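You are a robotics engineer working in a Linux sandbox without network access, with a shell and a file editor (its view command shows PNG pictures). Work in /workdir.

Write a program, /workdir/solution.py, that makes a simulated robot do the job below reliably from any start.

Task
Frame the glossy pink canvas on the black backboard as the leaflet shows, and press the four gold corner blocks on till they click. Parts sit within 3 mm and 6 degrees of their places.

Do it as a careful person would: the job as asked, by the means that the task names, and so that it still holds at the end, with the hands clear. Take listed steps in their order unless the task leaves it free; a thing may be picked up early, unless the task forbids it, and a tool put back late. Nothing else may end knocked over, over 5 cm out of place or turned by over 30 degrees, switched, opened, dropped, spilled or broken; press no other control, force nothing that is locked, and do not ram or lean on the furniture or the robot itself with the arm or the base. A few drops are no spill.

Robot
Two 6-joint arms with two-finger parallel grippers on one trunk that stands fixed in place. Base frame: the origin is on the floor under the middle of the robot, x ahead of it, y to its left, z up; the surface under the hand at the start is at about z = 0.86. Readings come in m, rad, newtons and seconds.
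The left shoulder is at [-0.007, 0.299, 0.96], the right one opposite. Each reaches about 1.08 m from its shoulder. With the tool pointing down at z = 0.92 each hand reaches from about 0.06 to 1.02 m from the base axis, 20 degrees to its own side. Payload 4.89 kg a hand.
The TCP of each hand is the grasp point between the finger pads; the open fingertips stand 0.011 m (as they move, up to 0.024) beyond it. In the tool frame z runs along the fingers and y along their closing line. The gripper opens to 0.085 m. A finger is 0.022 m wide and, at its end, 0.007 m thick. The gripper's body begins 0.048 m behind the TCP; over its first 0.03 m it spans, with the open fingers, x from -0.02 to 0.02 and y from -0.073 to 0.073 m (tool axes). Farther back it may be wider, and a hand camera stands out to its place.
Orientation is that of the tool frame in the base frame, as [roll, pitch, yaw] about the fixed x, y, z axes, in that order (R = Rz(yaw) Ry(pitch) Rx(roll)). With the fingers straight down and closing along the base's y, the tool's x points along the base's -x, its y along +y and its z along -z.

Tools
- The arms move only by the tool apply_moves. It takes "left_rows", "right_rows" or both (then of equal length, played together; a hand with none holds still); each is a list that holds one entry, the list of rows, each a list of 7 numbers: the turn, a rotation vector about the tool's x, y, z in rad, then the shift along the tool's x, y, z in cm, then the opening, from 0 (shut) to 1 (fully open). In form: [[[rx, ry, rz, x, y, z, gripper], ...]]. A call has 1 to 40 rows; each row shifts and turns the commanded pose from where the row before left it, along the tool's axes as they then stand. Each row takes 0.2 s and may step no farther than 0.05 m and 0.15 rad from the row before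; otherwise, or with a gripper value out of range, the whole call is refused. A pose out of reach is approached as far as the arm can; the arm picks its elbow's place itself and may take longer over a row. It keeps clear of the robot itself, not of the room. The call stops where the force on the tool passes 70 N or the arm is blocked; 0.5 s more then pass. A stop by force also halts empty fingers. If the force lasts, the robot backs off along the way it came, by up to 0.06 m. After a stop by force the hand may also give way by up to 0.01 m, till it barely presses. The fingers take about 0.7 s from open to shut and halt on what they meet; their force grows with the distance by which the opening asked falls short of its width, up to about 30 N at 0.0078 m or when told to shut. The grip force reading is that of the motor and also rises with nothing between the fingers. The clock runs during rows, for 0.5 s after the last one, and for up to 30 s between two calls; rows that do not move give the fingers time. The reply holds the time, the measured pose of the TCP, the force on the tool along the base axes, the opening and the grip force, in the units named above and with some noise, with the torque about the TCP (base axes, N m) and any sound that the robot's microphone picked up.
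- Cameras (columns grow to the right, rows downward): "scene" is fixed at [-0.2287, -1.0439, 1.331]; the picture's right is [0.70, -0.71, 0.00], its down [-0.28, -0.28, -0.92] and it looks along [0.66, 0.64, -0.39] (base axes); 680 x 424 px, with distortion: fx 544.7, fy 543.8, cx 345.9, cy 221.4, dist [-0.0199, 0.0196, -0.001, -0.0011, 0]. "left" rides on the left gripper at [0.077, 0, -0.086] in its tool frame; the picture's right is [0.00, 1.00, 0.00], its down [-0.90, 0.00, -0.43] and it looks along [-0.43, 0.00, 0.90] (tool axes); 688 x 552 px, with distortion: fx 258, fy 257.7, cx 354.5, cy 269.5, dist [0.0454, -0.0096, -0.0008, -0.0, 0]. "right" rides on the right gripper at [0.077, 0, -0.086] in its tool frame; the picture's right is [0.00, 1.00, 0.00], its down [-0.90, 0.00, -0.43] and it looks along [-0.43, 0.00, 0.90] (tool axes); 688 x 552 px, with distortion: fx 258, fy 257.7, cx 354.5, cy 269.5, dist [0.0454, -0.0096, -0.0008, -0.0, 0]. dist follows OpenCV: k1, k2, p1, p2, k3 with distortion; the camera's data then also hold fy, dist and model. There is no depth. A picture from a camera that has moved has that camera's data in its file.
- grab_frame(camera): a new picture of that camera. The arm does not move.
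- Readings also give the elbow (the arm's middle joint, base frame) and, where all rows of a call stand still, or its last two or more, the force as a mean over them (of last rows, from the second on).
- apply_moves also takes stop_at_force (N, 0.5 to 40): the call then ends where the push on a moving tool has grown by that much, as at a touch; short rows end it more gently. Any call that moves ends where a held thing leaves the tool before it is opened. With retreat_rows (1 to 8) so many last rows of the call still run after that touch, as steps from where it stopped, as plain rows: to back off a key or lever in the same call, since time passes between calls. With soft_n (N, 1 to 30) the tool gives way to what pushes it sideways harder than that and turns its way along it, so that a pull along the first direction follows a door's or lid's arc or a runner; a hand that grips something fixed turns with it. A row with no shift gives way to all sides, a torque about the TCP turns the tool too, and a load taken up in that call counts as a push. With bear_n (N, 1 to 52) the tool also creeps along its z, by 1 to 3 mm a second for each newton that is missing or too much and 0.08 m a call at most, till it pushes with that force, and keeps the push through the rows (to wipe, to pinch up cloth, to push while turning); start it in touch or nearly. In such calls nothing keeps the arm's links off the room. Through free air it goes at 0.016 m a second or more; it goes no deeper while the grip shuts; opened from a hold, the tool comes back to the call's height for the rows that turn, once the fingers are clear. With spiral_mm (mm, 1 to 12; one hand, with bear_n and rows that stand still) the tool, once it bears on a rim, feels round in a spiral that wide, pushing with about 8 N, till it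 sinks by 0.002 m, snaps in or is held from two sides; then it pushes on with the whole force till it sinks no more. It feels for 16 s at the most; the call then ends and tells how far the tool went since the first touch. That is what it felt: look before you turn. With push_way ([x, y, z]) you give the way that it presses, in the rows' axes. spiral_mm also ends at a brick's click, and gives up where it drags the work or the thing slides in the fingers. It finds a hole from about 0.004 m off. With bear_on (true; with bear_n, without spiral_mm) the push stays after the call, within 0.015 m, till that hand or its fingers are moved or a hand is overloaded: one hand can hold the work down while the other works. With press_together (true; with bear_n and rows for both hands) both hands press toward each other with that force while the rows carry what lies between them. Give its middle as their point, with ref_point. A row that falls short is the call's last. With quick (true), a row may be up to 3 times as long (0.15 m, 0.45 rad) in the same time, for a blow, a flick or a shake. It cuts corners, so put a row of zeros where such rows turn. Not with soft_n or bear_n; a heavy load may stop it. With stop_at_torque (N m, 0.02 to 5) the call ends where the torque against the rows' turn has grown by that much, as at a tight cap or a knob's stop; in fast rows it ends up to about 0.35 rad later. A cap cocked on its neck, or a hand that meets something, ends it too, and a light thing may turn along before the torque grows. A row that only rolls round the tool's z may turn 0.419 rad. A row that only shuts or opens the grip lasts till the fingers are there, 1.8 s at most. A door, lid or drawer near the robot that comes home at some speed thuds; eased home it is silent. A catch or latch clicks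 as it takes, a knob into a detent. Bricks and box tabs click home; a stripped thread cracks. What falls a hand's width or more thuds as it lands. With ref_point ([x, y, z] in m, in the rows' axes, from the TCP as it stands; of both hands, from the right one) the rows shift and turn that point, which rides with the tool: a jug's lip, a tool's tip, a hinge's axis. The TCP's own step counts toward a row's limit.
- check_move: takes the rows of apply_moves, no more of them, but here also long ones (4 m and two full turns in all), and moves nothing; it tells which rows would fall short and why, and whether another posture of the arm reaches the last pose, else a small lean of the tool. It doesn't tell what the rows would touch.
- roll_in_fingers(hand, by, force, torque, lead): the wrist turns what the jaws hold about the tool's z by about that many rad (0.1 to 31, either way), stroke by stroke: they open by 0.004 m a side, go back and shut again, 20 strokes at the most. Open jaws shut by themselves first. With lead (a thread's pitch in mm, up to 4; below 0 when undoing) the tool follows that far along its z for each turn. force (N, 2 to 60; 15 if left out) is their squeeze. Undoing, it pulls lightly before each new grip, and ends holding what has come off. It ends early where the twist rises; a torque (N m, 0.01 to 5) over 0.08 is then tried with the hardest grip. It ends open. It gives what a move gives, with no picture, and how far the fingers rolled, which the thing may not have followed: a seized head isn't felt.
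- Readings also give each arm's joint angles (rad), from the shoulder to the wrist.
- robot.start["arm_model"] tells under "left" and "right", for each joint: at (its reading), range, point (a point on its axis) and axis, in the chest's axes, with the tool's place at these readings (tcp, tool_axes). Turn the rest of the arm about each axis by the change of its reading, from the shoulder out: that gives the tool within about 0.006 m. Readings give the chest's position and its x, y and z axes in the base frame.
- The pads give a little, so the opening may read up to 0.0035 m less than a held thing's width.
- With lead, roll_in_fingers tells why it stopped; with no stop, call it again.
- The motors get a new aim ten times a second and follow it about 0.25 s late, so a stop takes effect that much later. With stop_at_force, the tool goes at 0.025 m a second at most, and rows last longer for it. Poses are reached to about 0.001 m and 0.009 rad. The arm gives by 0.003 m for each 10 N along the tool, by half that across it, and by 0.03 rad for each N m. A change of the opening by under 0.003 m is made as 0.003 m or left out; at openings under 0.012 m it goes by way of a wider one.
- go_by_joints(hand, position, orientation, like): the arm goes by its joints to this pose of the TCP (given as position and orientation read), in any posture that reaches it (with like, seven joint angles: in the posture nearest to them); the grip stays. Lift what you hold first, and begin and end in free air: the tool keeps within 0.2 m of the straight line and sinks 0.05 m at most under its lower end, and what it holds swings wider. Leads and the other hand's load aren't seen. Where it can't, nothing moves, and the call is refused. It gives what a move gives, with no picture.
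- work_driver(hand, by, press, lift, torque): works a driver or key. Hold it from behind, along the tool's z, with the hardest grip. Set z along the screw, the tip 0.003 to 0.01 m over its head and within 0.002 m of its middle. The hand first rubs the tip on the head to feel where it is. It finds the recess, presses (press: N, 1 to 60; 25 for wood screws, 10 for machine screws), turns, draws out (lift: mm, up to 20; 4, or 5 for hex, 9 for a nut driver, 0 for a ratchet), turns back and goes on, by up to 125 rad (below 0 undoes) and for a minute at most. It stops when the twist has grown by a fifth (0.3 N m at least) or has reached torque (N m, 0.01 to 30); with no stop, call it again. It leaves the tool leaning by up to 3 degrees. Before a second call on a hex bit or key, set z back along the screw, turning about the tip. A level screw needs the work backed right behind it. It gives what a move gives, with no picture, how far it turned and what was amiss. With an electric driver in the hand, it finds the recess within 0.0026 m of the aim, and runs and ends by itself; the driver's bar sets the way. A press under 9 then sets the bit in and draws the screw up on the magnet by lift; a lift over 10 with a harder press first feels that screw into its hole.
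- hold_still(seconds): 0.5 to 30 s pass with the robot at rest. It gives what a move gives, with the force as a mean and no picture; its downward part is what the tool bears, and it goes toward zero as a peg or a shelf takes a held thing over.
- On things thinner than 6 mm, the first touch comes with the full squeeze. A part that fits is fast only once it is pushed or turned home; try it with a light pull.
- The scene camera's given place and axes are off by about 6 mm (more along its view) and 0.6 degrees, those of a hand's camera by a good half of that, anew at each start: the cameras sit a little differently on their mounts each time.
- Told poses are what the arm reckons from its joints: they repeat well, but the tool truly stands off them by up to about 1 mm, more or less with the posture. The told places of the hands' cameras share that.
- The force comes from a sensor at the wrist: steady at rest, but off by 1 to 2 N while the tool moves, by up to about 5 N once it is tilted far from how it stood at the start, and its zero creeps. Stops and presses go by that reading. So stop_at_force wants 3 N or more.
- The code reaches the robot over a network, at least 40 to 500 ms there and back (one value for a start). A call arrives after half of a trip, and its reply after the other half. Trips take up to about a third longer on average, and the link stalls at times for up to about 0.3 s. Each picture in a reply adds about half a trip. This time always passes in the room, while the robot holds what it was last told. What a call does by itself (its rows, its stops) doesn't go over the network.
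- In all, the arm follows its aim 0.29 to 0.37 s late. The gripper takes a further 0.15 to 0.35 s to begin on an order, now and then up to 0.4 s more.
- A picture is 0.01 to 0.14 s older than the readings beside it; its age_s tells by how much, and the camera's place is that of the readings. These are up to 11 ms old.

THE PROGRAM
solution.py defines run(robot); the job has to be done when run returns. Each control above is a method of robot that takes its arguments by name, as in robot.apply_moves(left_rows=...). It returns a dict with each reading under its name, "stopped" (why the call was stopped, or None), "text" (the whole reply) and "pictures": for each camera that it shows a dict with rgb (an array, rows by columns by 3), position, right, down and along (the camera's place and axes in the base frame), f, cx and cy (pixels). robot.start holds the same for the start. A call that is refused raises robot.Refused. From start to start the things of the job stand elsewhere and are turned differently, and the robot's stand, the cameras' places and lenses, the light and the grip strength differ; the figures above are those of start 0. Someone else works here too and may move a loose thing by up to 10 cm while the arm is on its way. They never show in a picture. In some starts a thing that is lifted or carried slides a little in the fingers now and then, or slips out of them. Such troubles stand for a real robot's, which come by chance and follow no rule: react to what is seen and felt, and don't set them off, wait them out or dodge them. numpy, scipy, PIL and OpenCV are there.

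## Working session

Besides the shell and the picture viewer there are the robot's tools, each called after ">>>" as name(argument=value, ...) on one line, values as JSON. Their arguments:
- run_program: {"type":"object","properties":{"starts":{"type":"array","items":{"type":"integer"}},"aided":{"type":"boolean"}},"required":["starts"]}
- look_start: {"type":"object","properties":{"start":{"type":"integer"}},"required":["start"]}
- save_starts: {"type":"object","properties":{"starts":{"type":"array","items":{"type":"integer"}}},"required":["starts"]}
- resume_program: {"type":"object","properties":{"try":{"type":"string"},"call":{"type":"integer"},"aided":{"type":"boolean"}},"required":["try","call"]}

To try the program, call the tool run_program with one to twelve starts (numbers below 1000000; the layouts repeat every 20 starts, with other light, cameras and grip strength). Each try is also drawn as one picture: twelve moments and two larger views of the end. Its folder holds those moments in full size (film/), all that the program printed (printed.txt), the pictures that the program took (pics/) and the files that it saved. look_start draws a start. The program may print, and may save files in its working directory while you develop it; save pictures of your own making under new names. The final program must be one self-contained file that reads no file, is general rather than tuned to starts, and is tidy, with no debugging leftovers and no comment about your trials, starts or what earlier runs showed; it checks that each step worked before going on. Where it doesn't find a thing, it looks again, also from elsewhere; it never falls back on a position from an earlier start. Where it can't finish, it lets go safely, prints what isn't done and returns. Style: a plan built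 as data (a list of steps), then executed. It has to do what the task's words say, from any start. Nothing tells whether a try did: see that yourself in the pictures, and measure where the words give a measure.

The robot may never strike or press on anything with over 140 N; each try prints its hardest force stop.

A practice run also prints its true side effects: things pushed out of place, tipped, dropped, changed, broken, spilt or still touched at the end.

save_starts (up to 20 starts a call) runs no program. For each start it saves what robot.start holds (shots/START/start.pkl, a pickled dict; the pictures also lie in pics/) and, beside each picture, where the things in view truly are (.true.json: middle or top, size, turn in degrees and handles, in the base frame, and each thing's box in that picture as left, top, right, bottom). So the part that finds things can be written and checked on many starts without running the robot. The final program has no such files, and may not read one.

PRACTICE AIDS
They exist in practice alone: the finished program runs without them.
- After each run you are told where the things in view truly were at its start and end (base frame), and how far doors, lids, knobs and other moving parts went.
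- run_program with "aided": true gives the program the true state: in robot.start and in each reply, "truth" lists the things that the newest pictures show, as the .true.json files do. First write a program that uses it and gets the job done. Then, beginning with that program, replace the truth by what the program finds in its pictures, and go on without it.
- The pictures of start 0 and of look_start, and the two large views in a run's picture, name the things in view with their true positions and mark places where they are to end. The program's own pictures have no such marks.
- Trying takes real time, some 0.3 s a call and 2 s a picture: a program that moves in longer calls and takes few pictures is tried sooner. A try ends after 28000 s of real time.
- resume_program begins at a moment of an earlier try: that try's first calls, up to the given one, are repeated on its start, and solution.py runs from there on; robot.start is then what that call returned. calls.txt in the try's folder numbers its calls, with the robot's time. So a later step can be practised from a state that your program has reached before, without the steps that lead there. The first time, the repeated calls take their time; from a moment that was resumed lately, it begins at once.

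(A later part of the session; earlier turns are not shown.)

View /workdir/v/h0.jpg

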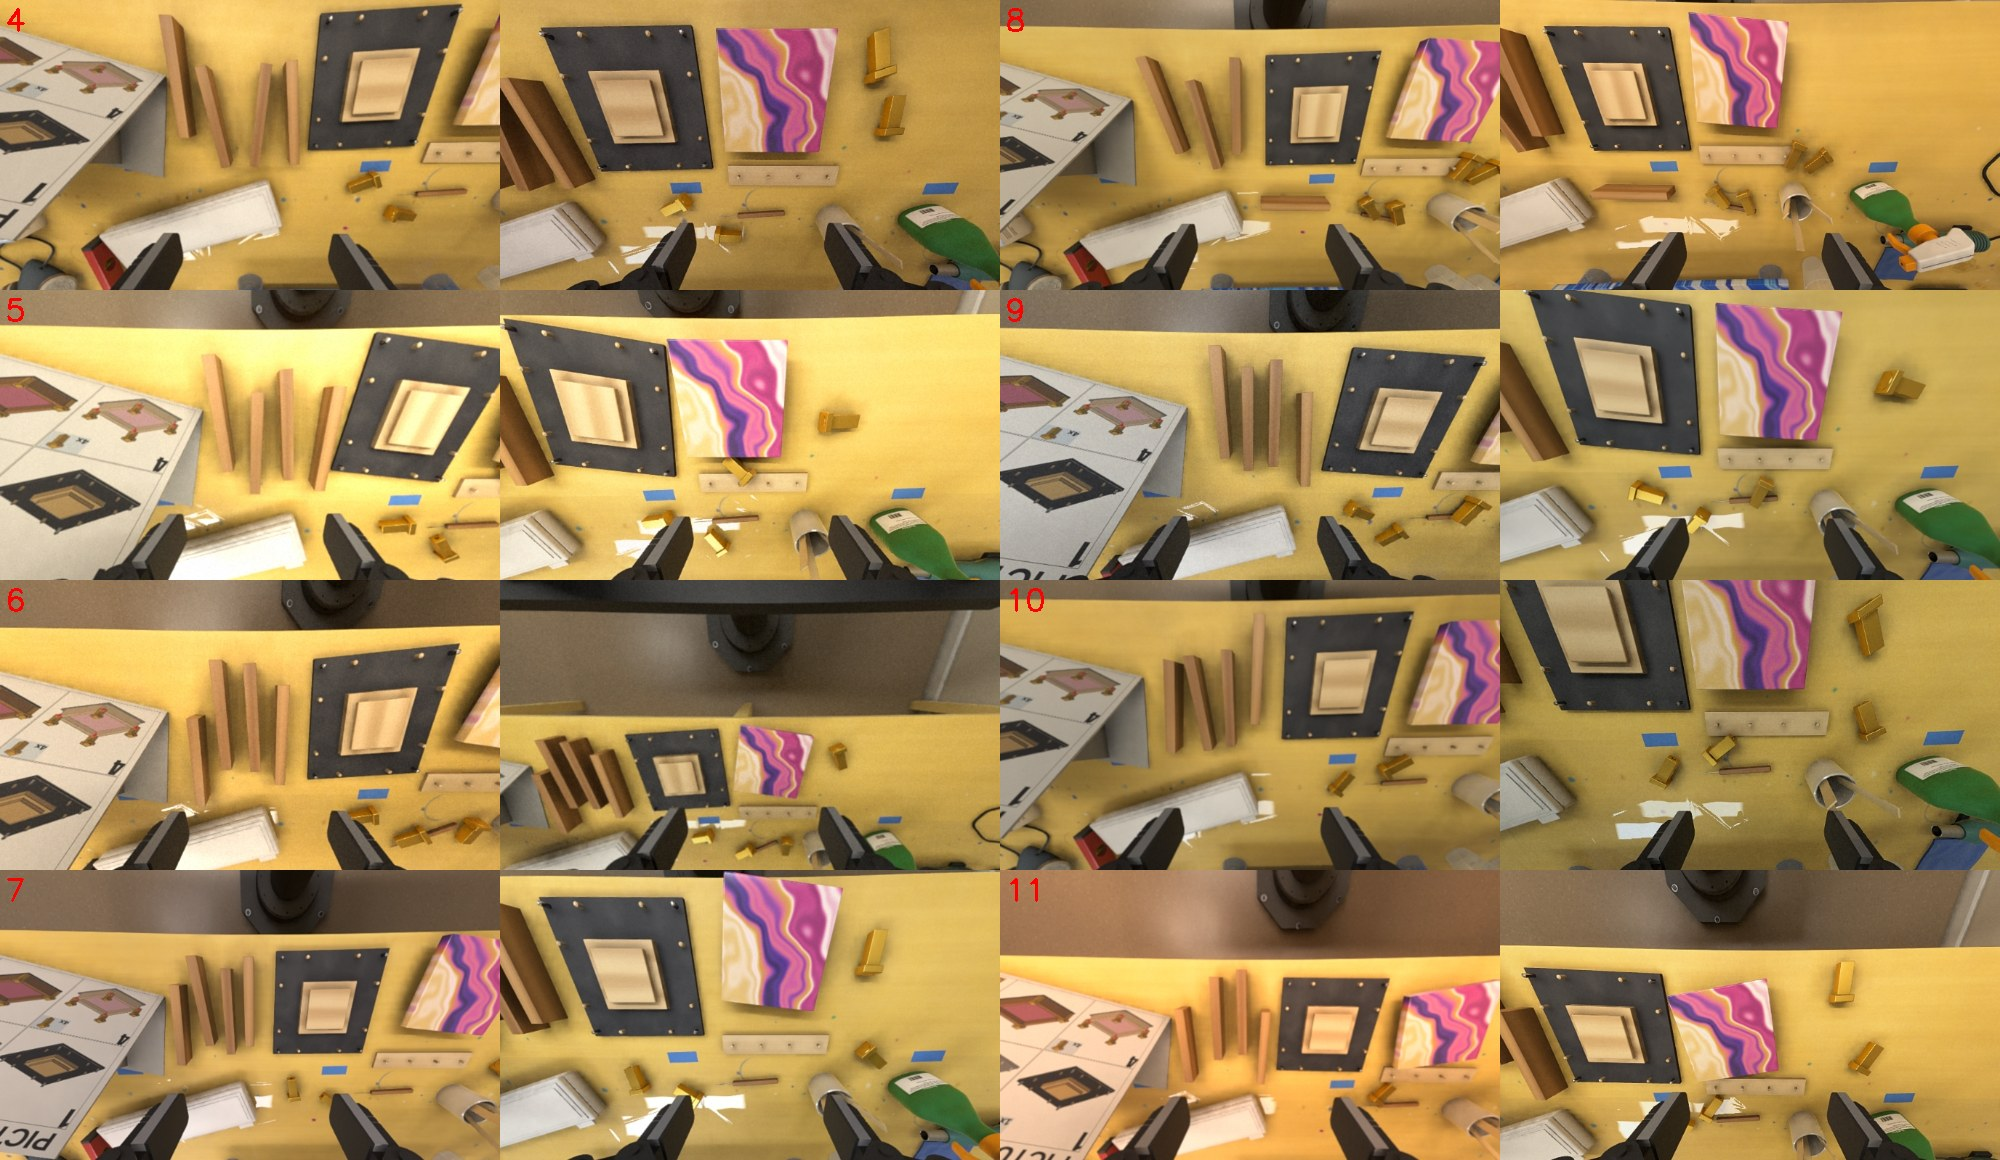

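View /workdir/v/h1.jpg

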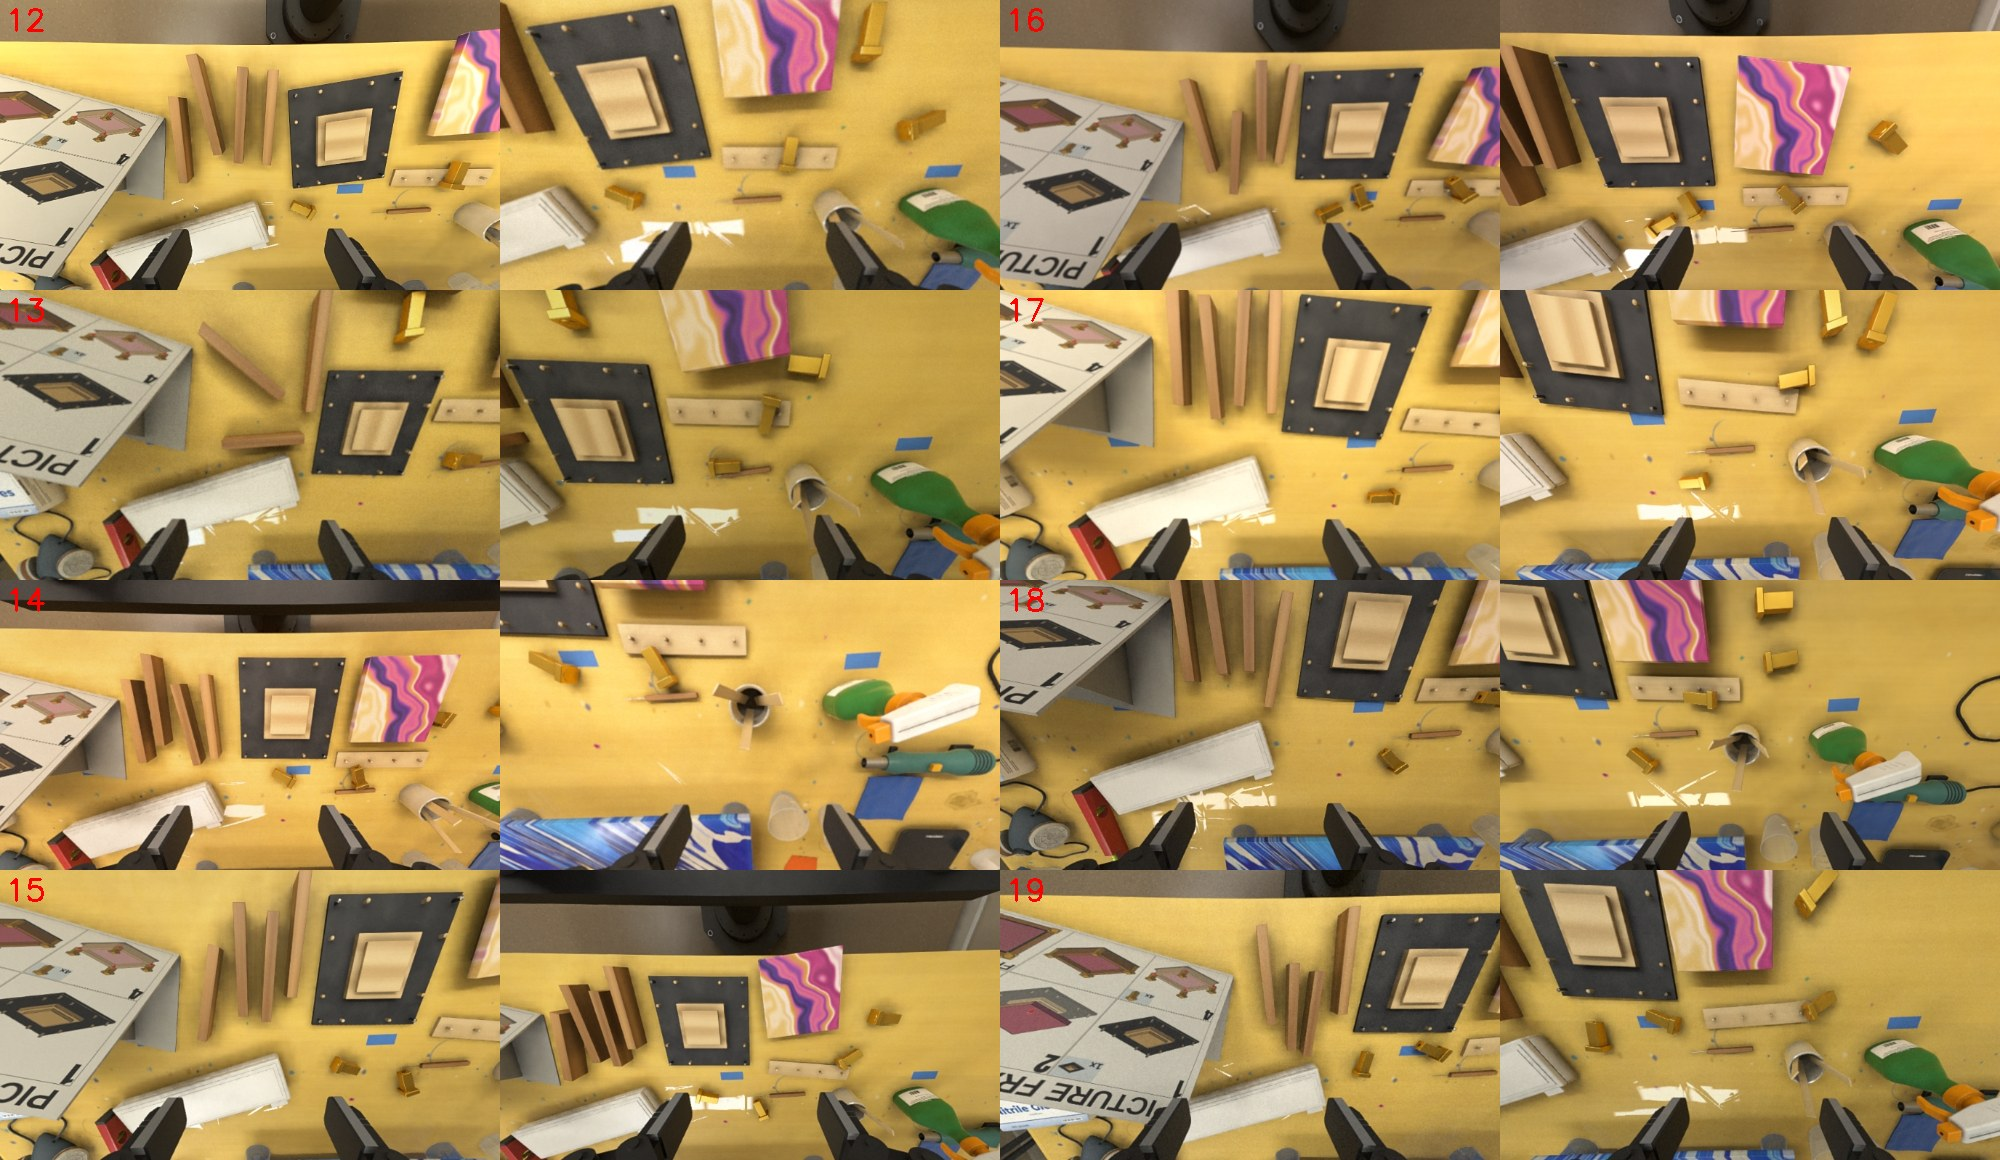

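```bash
mkdir -p /workdir/dev && cd /workdir/dev && cat > xbase.py <<'E'
import numpy as np, cv2, pickle, time
from scipy.spatial.transform import Rotation as Rot
def rpy(o): return Rot.from_euler('xyz', o).as_matrix()
def rv(v): return Rot.from_rotvec(v).as_matrix()
def Rz(a): return rv([0,0,a])
DOWN=np.diag([-1.,1,-1])
def unit(v): v=np.asarray(v,float); return v/np.linalg.norm(v)
class X:
    def __init__(s,robot):
        s.r=robot; s.last=robot.start; s.n=0
        s.p={h:np.array(s.last[h+'_position']) for h in('left','right')}
        s.R={h:rpy(s.last[h+'_orientation']) for h in('left','right')}
        s.g={h:min(1,s.last[h+'_opening']/0.085) for h in('left','right')}
        s.truth={}; s.tr(s.last)
    def tr(s,r):
        t=r.get('truth')
        if t: s.T=t
    def things(s,name): return [t for t in s.T if t['name']==name]
    def sync(s,h):
        s.p[h]=np.array(s.last[h+'_position']); s.R[h]=rpy(s.last[h+'_orientation'])
    def rows(s,h,p,R,g,step=0.04,turn=0.14,n=None):
        p0,R0=s.p[h],s.R[h]
        w=Rot.from_matrix(R0.T@R).as_rotvec()
        n=n or max(1,int(np.ceil(max(np.linalg.norm(p-p0)/step,np.linalg.norm(w)/turn))))
        out=[]
        for i in range(n):
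            Ri=R0@rv(w*i/n)
            out.append([*(w/n),*(Ri.T@(p-p0)/n*100),g])
        return [[float(x) for x in r] for r in out]
    def go(s,h,p=None,R=None,g=None,step=0.04,hold=0,n=None,**kw):
        p=s.p[h] if p is None else np.array(p,float); R=s.R[h] if R is None else R; g=s.g[h] if g is None else g
        rows=s.rows(h,p,R,g,step,n=n)+[[0,0,0,0,0,0,g]]*hold
        for i in range(0,len(rows),40):
            r=s.r.apply_moves(**{h+'_rows':[rows[i:i+40]]},**kw); s.last=r; s.tr(r)
            if r['stopped']: break
        s.p[h],s.R[h],s.g[h]=p,R,g
        e=np.array(r[h+'_position'])-p
        er=Rot.from_matrix(rpy(r[h+'_orientation'])@R.T).as_rotvec()
        print('go',h,np.round(p,4),'err',np.round(e*1000,1),np.round(er,3),'F',r[h+'_wrist_force'],'op',r[h+'_opening'],r[h+'_grip_force'],r['stopped'],'t',r['clock'],list(r.get('pictures',{})))
        if r['stopped'] or kw or np.linalg.norm(e)>0.005: s.sync(h)
        return r
    def pic(s,c,name=None):
        r=s.r.grab_frame(camera=c); s.tr(r); p=r['pictures'][c]
        name=name or f'p{s.n}'; s.n+=1
        pickle.dump(dict(p,truth=r.get('truth'),read={k:v for k,v in r.items() if k not in('pictures','truth')}),open(f'{name}.pkl','wb'))
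        cv2.imwrite(f'{name}.png',p['rgb'][:,:,::-1]); return p
CAMP=np.array([0.077,0,-0.086])
def view(target,dist,az,tilt,off=0.25):
    """tool pose whose camera sees target; tool tilted by tilt toward azimuth az; target 'off' rad above the optical axis"""
    R=Rz(az)@rv([0,-tilt,0])@DOWN
    a=0.443-off
    d=R@np.array([-np.sin(a),0,np.cos(a)])
    return np.array(target)-d*dist-R@CAMP,R
E
cat > e1.py <<'E'
def run(robot):
    x=X(robot)
    print([ (t['name']) for t in x.T])
    B=np.array([0.393,-0.162,0.876])
    b=np.array([0.342,0.2,0.873])
    r=x.go('left',*view(b,0.13,0,-0.15,0.3)); print(r['text']); x.pic('left','blk_top')
    for i,az in enumerate([0.46,-1.1,2.0]):
        x.go('left',x.p['left']+[0,0,0.06])
        p,R=view(b,0.14,az,0.45,0.0)
        x.go('left',p+[0,0,0.06],R)
        x.go('left',p,R,g=1); x.pic('left',f'blk_{i}')
    x.go('left',x.p['left']+[0,0,0.1])
    x.go('left',[0.4,0.3,1.1],DOWN)
    x.go('right',*view(B,0.2,0,-0.2,0.25)); x.pic('right','board_top')
    c=B+[-0.09,-0.09,0]
    x.go('right',*view(c,0.12,0,0,0.25)); x.pic('right','board_c0')
    x.go('right',*view(B,0.22,0,0.5,0.0)); x.pic('right','board_side')
    x.go('right',*view([0.41,-0.37,0.9],0.18,0,-0.2,0.25)); x.pic('right','bars_top')
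    x.go('right',*view([0.34,-0.37,0.88],0.18,0,0.5,0.0)); x.pic('right','bars_side')
    x.go('right',[0.4,-0.35,1.15],DOWN)
    x.go('left',*view([0.388,0.034,0.9],0.2,0,-0.2,0.25)); x.pic('left','canvas_top')
    x.go('left',[0.2,0.034,1.0],DOWN)
    p,R=view([0.33,0.034,0.89],0.18,0,1.0,0.0); print(p)
    x.go('left',p,R); x.pic('left','canvas_side')
    x.go('left',[0.25,0.034,1.1],DOWN)
    x.go('left',*view([0.53,0.1,0.87],0.15,0,0,0.25)); x.pic('left','holder')
E
cat xbase.py e1.py > ../solution.py
```

```text
(no output)
```

>>> run_program(starts=[0], aided=true)

```text
start 0: the program ran to its end; ended at 53 s after 35 calls; force stops 0; side effects: none; picture: runs/002_start0/film.png
truly, at the start (base frame, m): frame backboard middle [0.393, -0.162, 0.876], turned -90.0 degrees; glossy pink canvas middle [0.388, 0.034, 0.899], turned -89.0 degrees; frame bar middle [0.406, -0.305, 0.883], turned 0.0 degrees; frame bar middle [0.395, -0.351, 0.883], turned -3.0 degrees; frame bar middle [0.401, -0.39, 0.883], turned 0.0 degrees; frame bar middle [0.443, -0.447, 0.883], turned -12.0 degrees; corner block middle [0.555, 0.118, 0.877], turned -15.0 degrees; corner block middle [0.537, 0.275, 0.873], turned 98.0 degrees; corner block middle [0.342, 0.2, 0.873], turned -116.0 degrees; corner block middle [0.654, -0.038, 0.873], turned -141.0 degrees; stir stick middle [0.598, 0.177, 0.937], turned -35.0 degrees; painting block middle [0.388, 0.034, 0.875], turned -89.0 degrees; corner block holder middle [0.517, 0.09, 0.87], turned -90.0 degrees; stir stick middle [0.604, 0.226, 0.937], turned -157.0 degrees; stir stick middle [0.643, 0.197, 0.937], turned 82.0 degrees; dust pick middle [0.605, 0.03, 0.865], turned 94.0 degrees
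truly, at the end (base frame, m): frame backboard middle [0.393, -0.162, 0.876], turned -90.0 degrees; glossy pink canvas middle [0.388, 0.034, 0.899], turned -89.0 degrees; frame bar middle [0.401, -0.309, 0.883], turned 0.0 degrees; frame bar middle [0.395, -0.351, 0.883], turned -3.0 degrees; frame bar middle [0.401, -0.39, 0.883], turned 0.0 degrees; frame bar middle [0.443, -0.447, 0.883], turned -12.0 degrees; corner block middle [0.555, 0.118, 0.877], turned -15.0 degrees; corner block middle [0.537, 0.275, 0.873], turned 98.0 degrees; corner block middle [0.342, 0.2, 0.873], turned -116.0 degrees; corner block middle [0.654, -0.038, 0.873], turned -141.0 degrees; stir stick middle [0.603, 0.175, 0.938], turned -27.0 degrees; dust pick middle [0.605, 0.03, 0.865], turned 94.0 degrees; corner block holder middle [0.517, 0.09, 0.87], turned -90.0 degrees; stick pot middle [0.615, 0.2, 0.895], turned 90.0 degrees; stir stick middle [0.643, 0.197, 0.937], turned 82.0 degrees; stir stick middle [0.604, 0.226, 0.937], turned -157.0 degrees
truly, parts that move: alcohol spray bottle trigger turns from 0 (shut) to 20 (open) degrees: -0 at the start, -0 to -0 on the way, -0 at the end; brush case lid turns from 0 (shut) to 105 (open) degrees: -0 at the start, -0 to -0 on the way, -0 at the end
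.2 None t 5.6 []
go left [0.3399 0.199  0.9168] err [ 0.4 -0.1  0.5] [ 0.005 -0.002  0.002] F [0.1, -0.8, 0.1] op 0.0852 0.0 None t 6.7 []
go left [0.3399 0.199  0.9768] err [-0.   0.2  0.6] [ 0.002 -0.001  0.   ] F [0.3, -0.3, -0.9] op 0.0852 0.0 None t 8.1 []
go left [0.341  0.2021 0.9768] err [0.9 0.1 0.5] [-0.004 -0.001 -0.003] F [-0.2, -0.5, -0.3] op 0.0852 0.0 None t 11.2 []
go left [0.341  0.2021 0.9168] err [0.7 0.  0.4] [-0.005  0.001 -0.003] F [-0.2, -0.8, 0.1] op 0.0852 0.0 None t 12.3 []
go left [0.341  0.2021 0.9768] err [0.7 0.6 0.4] [-0.002  0.    -0.   ] F [-0.5, -0.7, -0.6] op 0.0852 0.0 None t 13.7 []
go left [0.343  0.1979 0.9768] err [ 0.3 -0.3  0.7] [ 0.002 -0.005 -0.004] F [0.6, 0.0, 0.0] op 0.0852 0.1 None t 19.0 []
go left [0.343  0.1979 0.9168] err [ 0.3 -0.4  0.4] [ 0.006 -0.003 -0.008] F [0.7, -0.1, 0.4] op 0.0852 0.0 None t 20.1 []
go left [0.343  0.1979 1.0168] err [ 0.5 -0.1  0.2] [-0.001 -0.001 -0.004] F [0.6, 0.4, -0.5] op 0.0852 0.1 None t 21.7 []
go left [0.4 0.3 1.1] err [ 1.  -0.2  0.8] [ 0.002 -0.002 -0.006] F [0.2, -0.7, 0.0] op 0.0852 0.1 None t 25.4 []
go right [ 0.4528 -0.162   0.9764] err [-0.9  0.1 -0.4] [-0.006 -0.003  0.002] F [-0.1, -0.2, 0.7] op 0.0852 0.2 None t 28.1 []
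go right [ 0.357  -0.252   0.9078] err [ 0.  -1.2  1.8] [-0.002 -0.004  0.004] F [2.4, 0.5, 5.6] op 0.0864 2.2 None t 30.0 []
go right [ 0.3238 -0.162   0.9667] err [ 0.1 -0.4 -0.5] [-0.001 -0.002 -0.001] F [-0.7, -0.5, -0.3] op 0.0852 0.1 None t 31.7 []
go right [ 0.4696 -0.37    0.9804] err [-0.7 -0.4  0.1] [ 0.004  0.001 -0.   ] F [0.1, -0.3, 0.2] op 0.0852 0.1 None t 34.1 []
go right [ 0.3031 -0.37    0.9472] err [19.6  0.6  3.2] [-0.001  0.078 -0.   ] F [-0.6, 0.1, -0.1] op 0.0852 0.0 None t 36.0 []
go right [ 0.4  -0.35  1.15] err [ 0.7 -1.1 -0.2] [ 0.002  0.002 -0.002] F [-0.4, -0.6, -0.2] op 0.0852 0.1 None t 38.2 []
go left [0.4478 0.034  1.0004] err [0.  0.  0.5] [ 0.008 -0.001 -0.003] F [1.1, 0.6, 0.4] op 0.0852 0.1 None t 40.5 []
go left [0.2   0.034 1.   ] err [0.3 0.6 0. ] [0.002 0.    0.   ] F [0.3, -0.2, 0.3] op 0.0852 0.0 None t 43.0 []
[0.26543765 0.034      0.93126804]
go left [0.2654 0.034  0.9313] err [0.5 0.5 0. ] [ 0.002  0.004 -0.003] F [0.0, -2.5, -1.2] op 0.0852 0.1 None t 45.5 []
go left [0.25  0.034 1.1  ] err [1.5 1.1 0.2] [ 0.004 -0.002  0.   ] F [0.8, -0.1, -0.6] op 0.0852 0.1 None t 48.9 []
go left [0.5782 0.1    0.9312] err [-0.1 -0.4  0.6] [ 0.006 -0.002  0.   ] F [0.2, 0.5, -0.1] op 0.0852 0.1 None t 52.4 []
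```

```bash
cd /workdir; ls runs/002_start0 runs/002_start0/pics; head -40 runs/002_start0/printed.txt; cat > dev/mont.py <<'E'
import sys,cv2,numpy as np
# mont.py out cols scale x0 y0 x1 y1 files...
out=sys.argv[1]; cols=int(sys.argv[2]); sc=float(sys.argv[3]); x0,y0,x1,y1=map(int,sys.argv[4:8])
ims=[]
for f in sys.argv[8:]:
    i=cv2.imread(f); i=cv2.copyMakeBorder(i,0,max(0,y1-i.shape[0]),0,max(0,x1-i.shape[1]),0)
    i=cv2.resize(i[y0:y1,x0:x1],None,fx=sc,fy=sc,interpolation=cv2.INTER_CUBIC if sc>1 else cv2.INTER_AREA)
    cv2.putText(i,f.split('/')[-1][:-4],(3,14),0,0.5,(255,0,0),1); ims.append(i)
while len(ims)%cols: ims.append(ims[0]*0)
cv2.imwrite(out,np.vstack([np.hstack(ims[i:i+cols]) for i in range(0,len(ims),cols)]))
E
R=runs/002_start0; python3 dev/mont.py v/a.png 2 2.5 220 120 500 380 $R/blk_top.png $R/blk_0.png $R/blk_1.png $R/blk_2.png;  python3 dev/mont.py v/b.jpg 2 1.4 0 0 688 440 $R/board_top.png $R/board_c0.png $R/board_side.png $R/bars_top.png $R/bars_side.png $R/canvas_side.png
```

```text
runs/002_start0:
bars_side.pkl
bars_side.png
bars_top.pkl
bars_top.png
blk_0.pkl
blk_0.png
blk_1.pkl
blk_1.png
blk_2.pkl
blk_2.png
blk_top.pkl
blk_top.png
board_c0.pkl
board_c0.png
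board_side.pkl
board_side.png
board_top.pkl
board_top.png
calls.txt
canvas_side.pkl
canvas_side.png
canvas_top.pkl
canvas_top.png
film
film.png
holder.pkl
holder.png
pics
printed.txt
solution.py

runs/002_start0/pics:
000_left.json
000_left.png
000_right.json
000_right.png
000_scene.json
000_scene.png
002_left.json
002_left.png
007_left.json
007_left.png
012_left.json
012_left.png
017_left.json
017_left.png
022_right.json
022_right.png
024_right.json
024_right.png
027_right.json
027_right.png
029_right.json
029_right.png
031_right.json
031_right.png
035_left.json
035_left.png
039_left.json
039_left.png
043_left.json
043_left.png
['frame backboard', 'glossy pink canvas', 'frame bar', 'frame bar', 'frame bar', 'frame bar', 'corner block', 'corner block', 'corner block', 'corner block', 'stir stick', 'painting block', 'corner block holder', 'stir stick', 'stir stick', 'dust pick']
go left [0.4062 0.2    0.9065] err [ 0.3 -0.1  0.3] [-0.004 -0.     0.001] F [0.4, 0.1, 0.7] op 0.0852 0.1 None t 2.3 []
clock: 2.3
left_position: [0.4065, 0.1999, 0.9068]
left_orientation: [-3.138, -0.15, 3.142]
left_wrist_force: [0.4, 0.1, 0.7]
left_torque: [-0.01, 0.04, -0.01]
left_opening: 0.0852
left_grip_force: 0.1
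left_joint angles: [0.211, 0.0, 0.0, 2.18, 2.033, 1.536, 0.209]
left_elbow: [0.0591, 0.4128, 1.3851]
right_position: [0.4707, -0.4503, 1.1516]
right_orientation: [3.14, 0.0, 3.142]
right_wrist_force: [-0.3, 0.0, 0.1]
right_torque: [0.0, -0.05, 0.01]
right_opening: 0.0852
right_grip_force: 0.1
right_joint angles: [-0.405, -0.243, 0.0, 1.759, 1.515, 1.569, -0.407]
right_elbow: [-0.031, -0.3729, 1.3731]
left joints allow a turn about the tool's z of: [3.142, -2.793]
chest position: [-0.0001, -0.0001, 0.9603]
chest axes: [[1.0, 0.0, 0.0001], [0.0, 1.0, 0.0], [-0.0001, 0.0, 1.0]]
go left [0.4062 0.2    0.9665] err [0.2 0.4 0.5] [-0.002 -0.001  0.001] F [0.5, -0.1, -0.1] op 0.0852 0.0 None t 3.7 []
go left [0.3399 0.199  0.9768] err [-0.   0.2  0.9] [ 0.002 -0.005  0.002] F [0.8, -0.3, -0.5] op 0.0852 0.2 None t 5.6 []
go left [0.3399 0.199  0.9168] err [ 0.4 -0.1  0.5] [ 0.005 -0.002  0.002] F [0.1, -0.8, 0.1] op 0.0852 0.0 None t 6.7 []
go left [0.3399 0.199  0.9768] err [-0.   0.2  0.6] [ 0.002 -0.001  0.   ] F [0.3, -0.3, -0.9] op 0.0852 0.0 None t 8.1 []
go left [0.341  0.2021 0.9768] err [0.9 0.1 0.5] [-0.004 -0.001 -0.003] F [-0.2, -0.5, -0.3] op 0.0852 0.0 None t 11.2 []
go left [0.341  0.2021 0.9168] err [0.7 0.  0.4] [-0.005  0.001 -0.003] F [-0.2, -0.8, 0.1] op 0.0852 0.0 None t 12.3 []
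go left [0.341  0.2021 0.9768] err [0.7 0.6 0.4] [-0.002  0.    -0.   ] F [-0.5, -0.7, -0.6] op 0.0852 0.0 None t 13.7 []
go left [0.343  0.1979 0.9768] err [ 0.3 -0.3  0.7] [ 0.002 -0.005 -0.004] F [0.6, 0.0, 0.0] op 0.0852 0.1 None t 19.0 []
go left [0.343  0.1979 0.9168] err [ 0.3 -0.4  0.4] [ 0.006 -0.003 -0.008] F [0.7, -0.1, 0.4] op 0.0852 0.0 None t 20.1 []
go left [0.343  0.1979 1.0168] err [ 0.5 -0.1  0.2] [-0.001 -0.001 -0.004] F [0.6, 0.4, -0.5] op 0.0852 0.1 None t 21.7 []
go left [0.4 0.3 1.1] err [ 1.  -0.2  0.8] [ 0.002 -0.002 -0.006] F [0.2, -0.7, 0.0] op 0.0852 0.1 None t 25.4 []
go right [ 0.4528 -0.162   0.9764] err [-0.9  0.1 -0.4] [-0.006 -0.003  0.002] F [-0.1, -0.2, 0.7] op 0.0852 0.2 None t 28.1 []
go right [ 0.357  -0.252   0.9078] err [ 0.  -1.2  1.8] [-0.002 -0.004  0.004] F [2.4, 0.5, 5.6] op 0.0864 2.2 None t 30.0 []
go right [ 0.3238 -0.162   0.9667] err [ 0.1 -0.4 -0.5] [-0.001 -0.002 -0.001] F [-0.7, -0.5, -0.3] op 0.0852 0.1 None t 31.7 []
go right [ 0.4696 -0.37    0.9804] err [-0.7 -0.4  0.1] [ 0.004  0.001 -0.   ] F [0.1, -0.3, 0.2] op 0.0852 0.1 None t 34.1 []
go right [ 0.3031 -0.37    0.9472] err [19.6  0.6  3.2] [-0.001  0.078 -0.   ] F [-0.6, 0.1, -0.1] op 0.0852 0.0 None t 36.0 []
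go right [ 0.4  -0.35  1.15] err [ 0.7 -1.1 -0.2] [ 0.002  0.002 -0.002] F [-0.4, -0.6, -0.2] op 0.0852 0.1 None t 38.2 []
go left [0.4478 0.034  1.0004] err [0.  0.  0.5] [ 0.008 -0.001 -0.003] F [1.1, 0.6, 0.4] op 0.0852 0.1 None t 40.5 []
```

View /workdir/v/a.png

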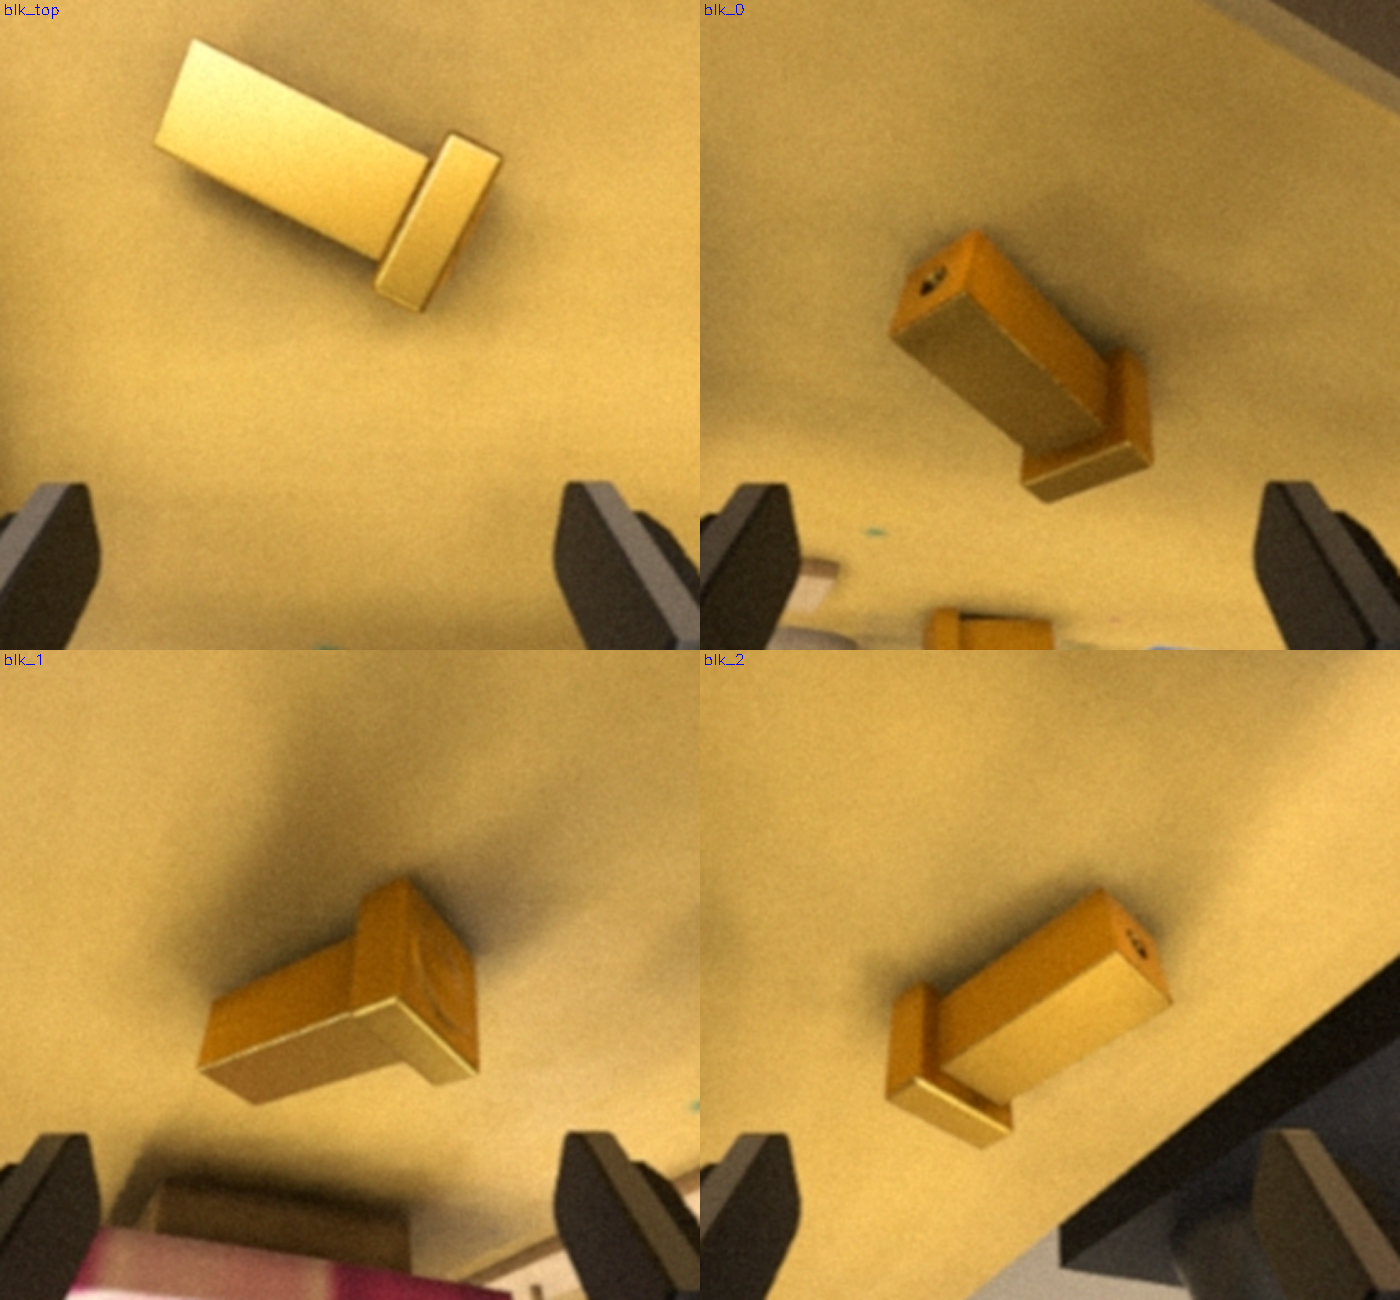

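View /workdir/v/b.jpg

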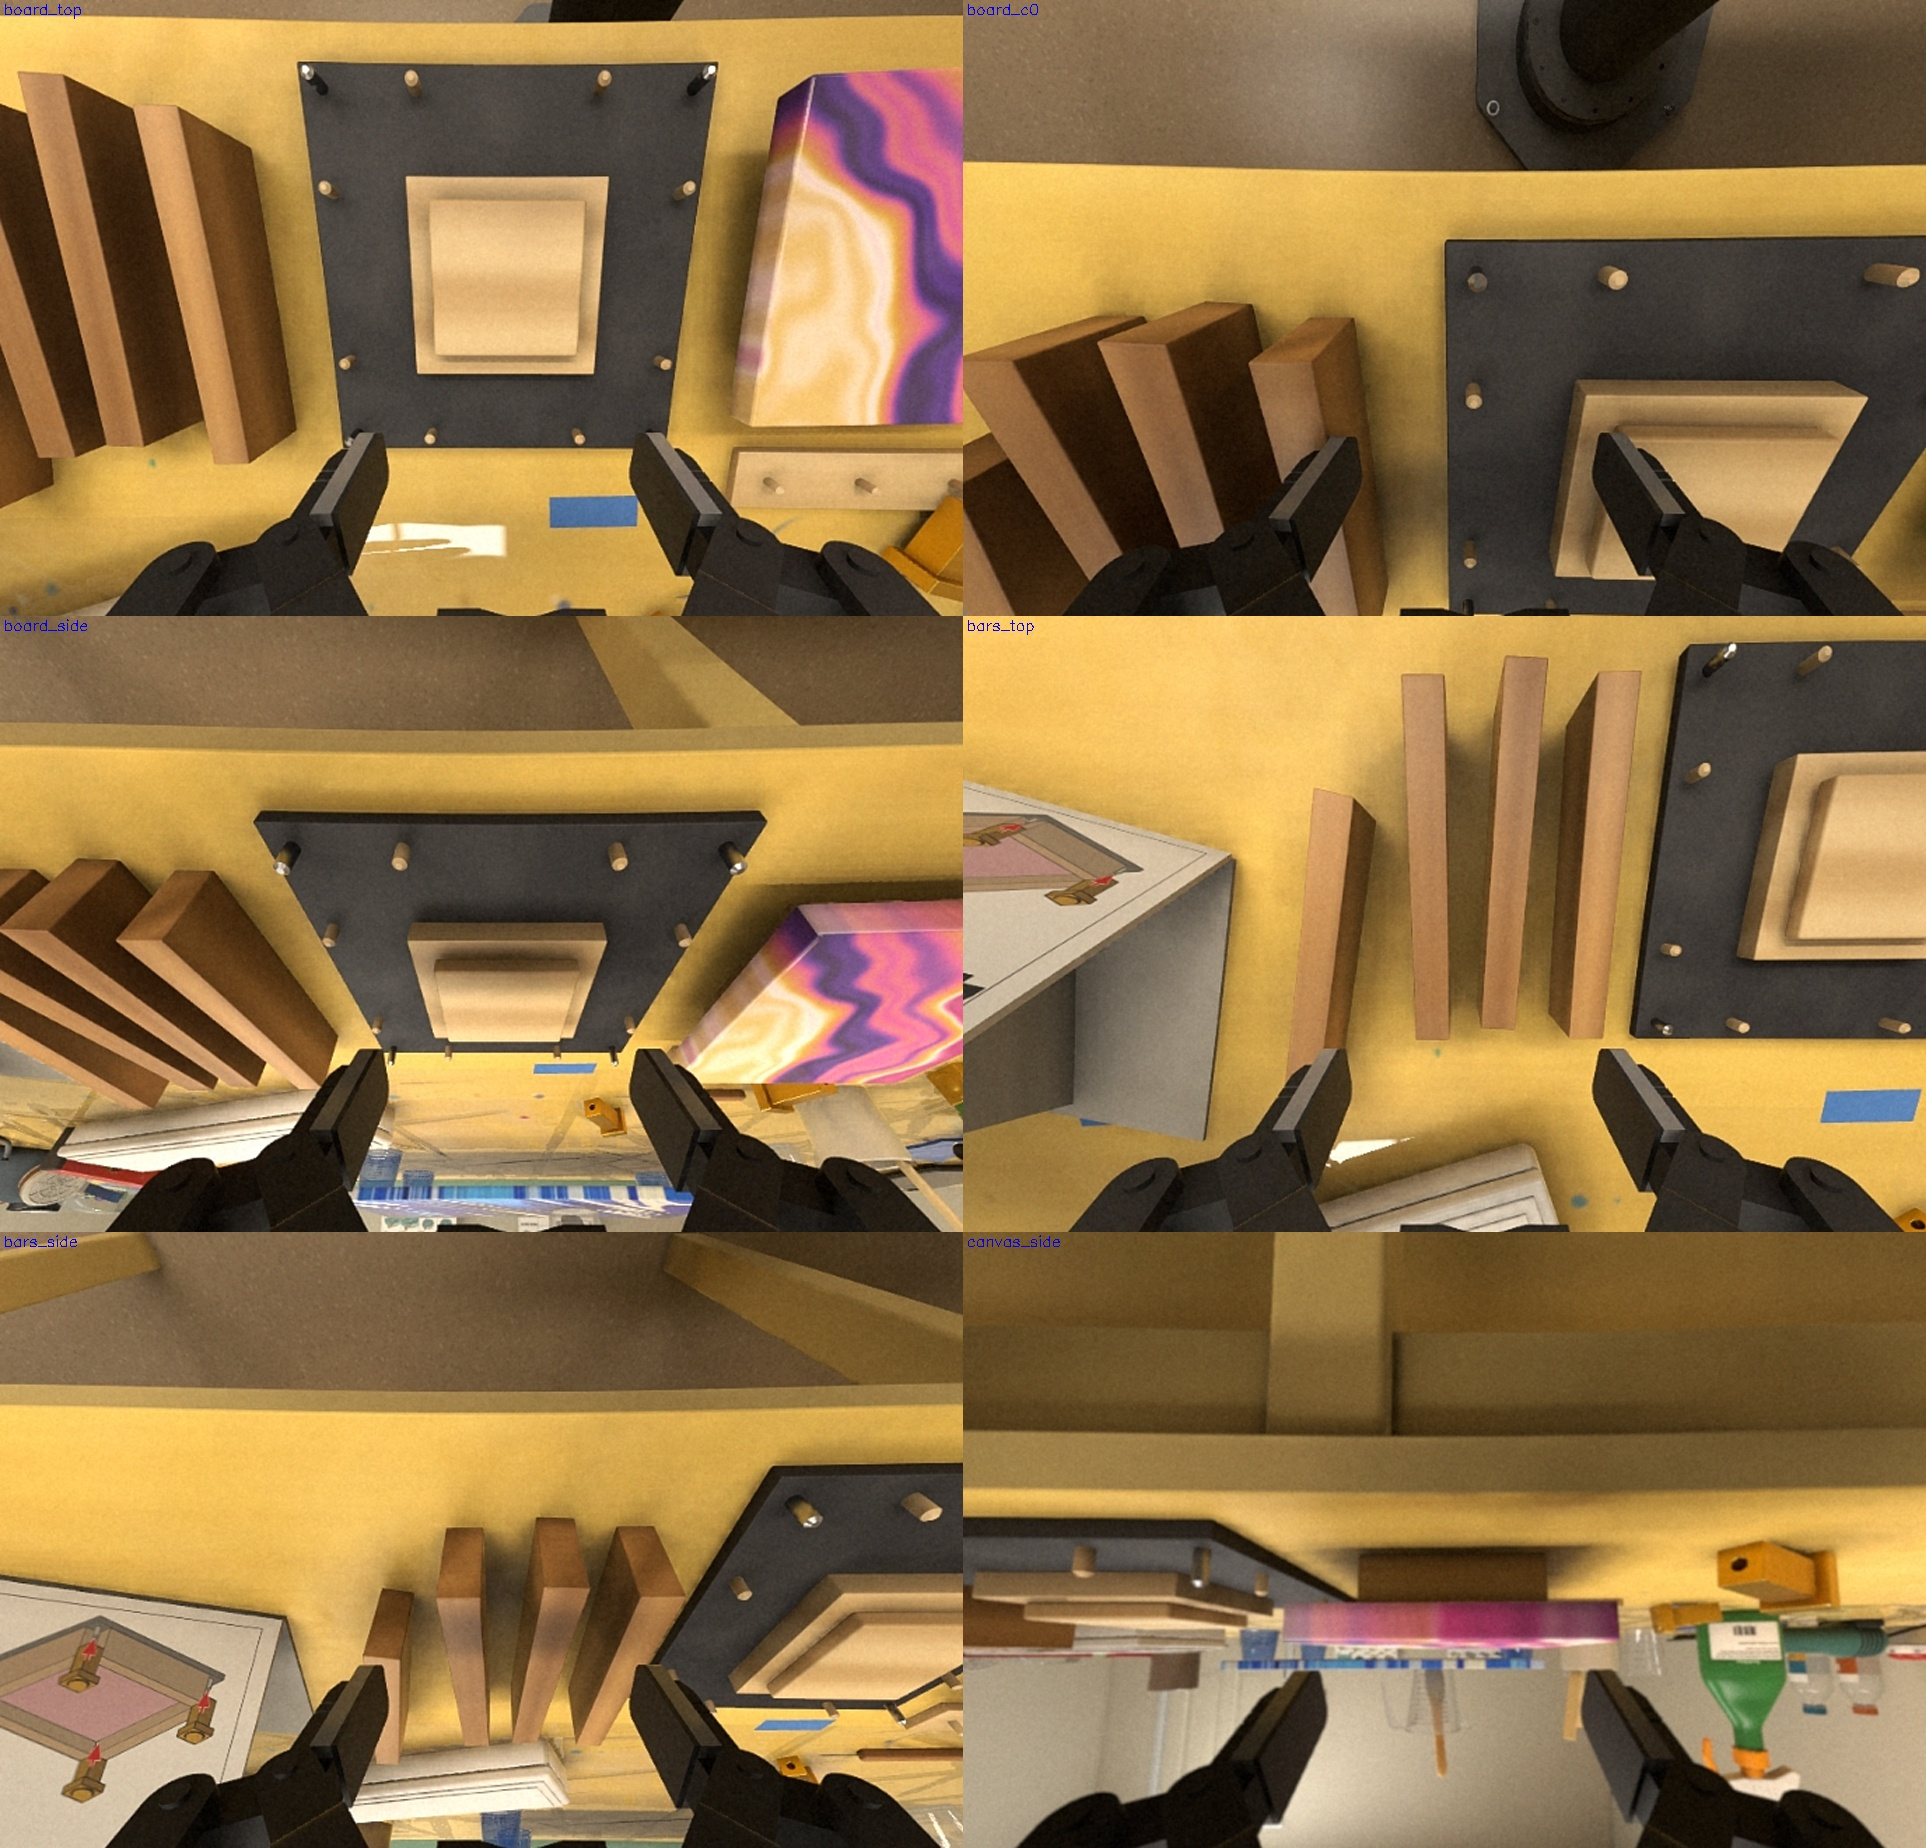

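```bash
cd /workdir
R=runs/002_start0; python3 - <<'E'
import cv2,numpy as np
R='/workdir/runs/002_start0/'
a=cv2.imread(R+'board_side.png'); b=cv2.imread(R+'board_c0.png'); c=cv2.imread(R+'canvas_side.png'); d=cv2.imread(R+'holder.png')
def z(i,x,y,w,h,s): 
    o=cv2.resize(i[y:y+h,x:x+w],None,fx=s,fy=s,interpolation=cv2.INTER_CUBIC); return (255*(o/255.)**0.7).astype(np.uint8)
cv2.imwrite('/workdir/v/a.png',np.vstack([np.hstack([z(a,175,130,160,130,5),z(c,60,195,160,130,5)]),z(d,140,90,400,200,4)]))
E
```

```text
(no output)
```

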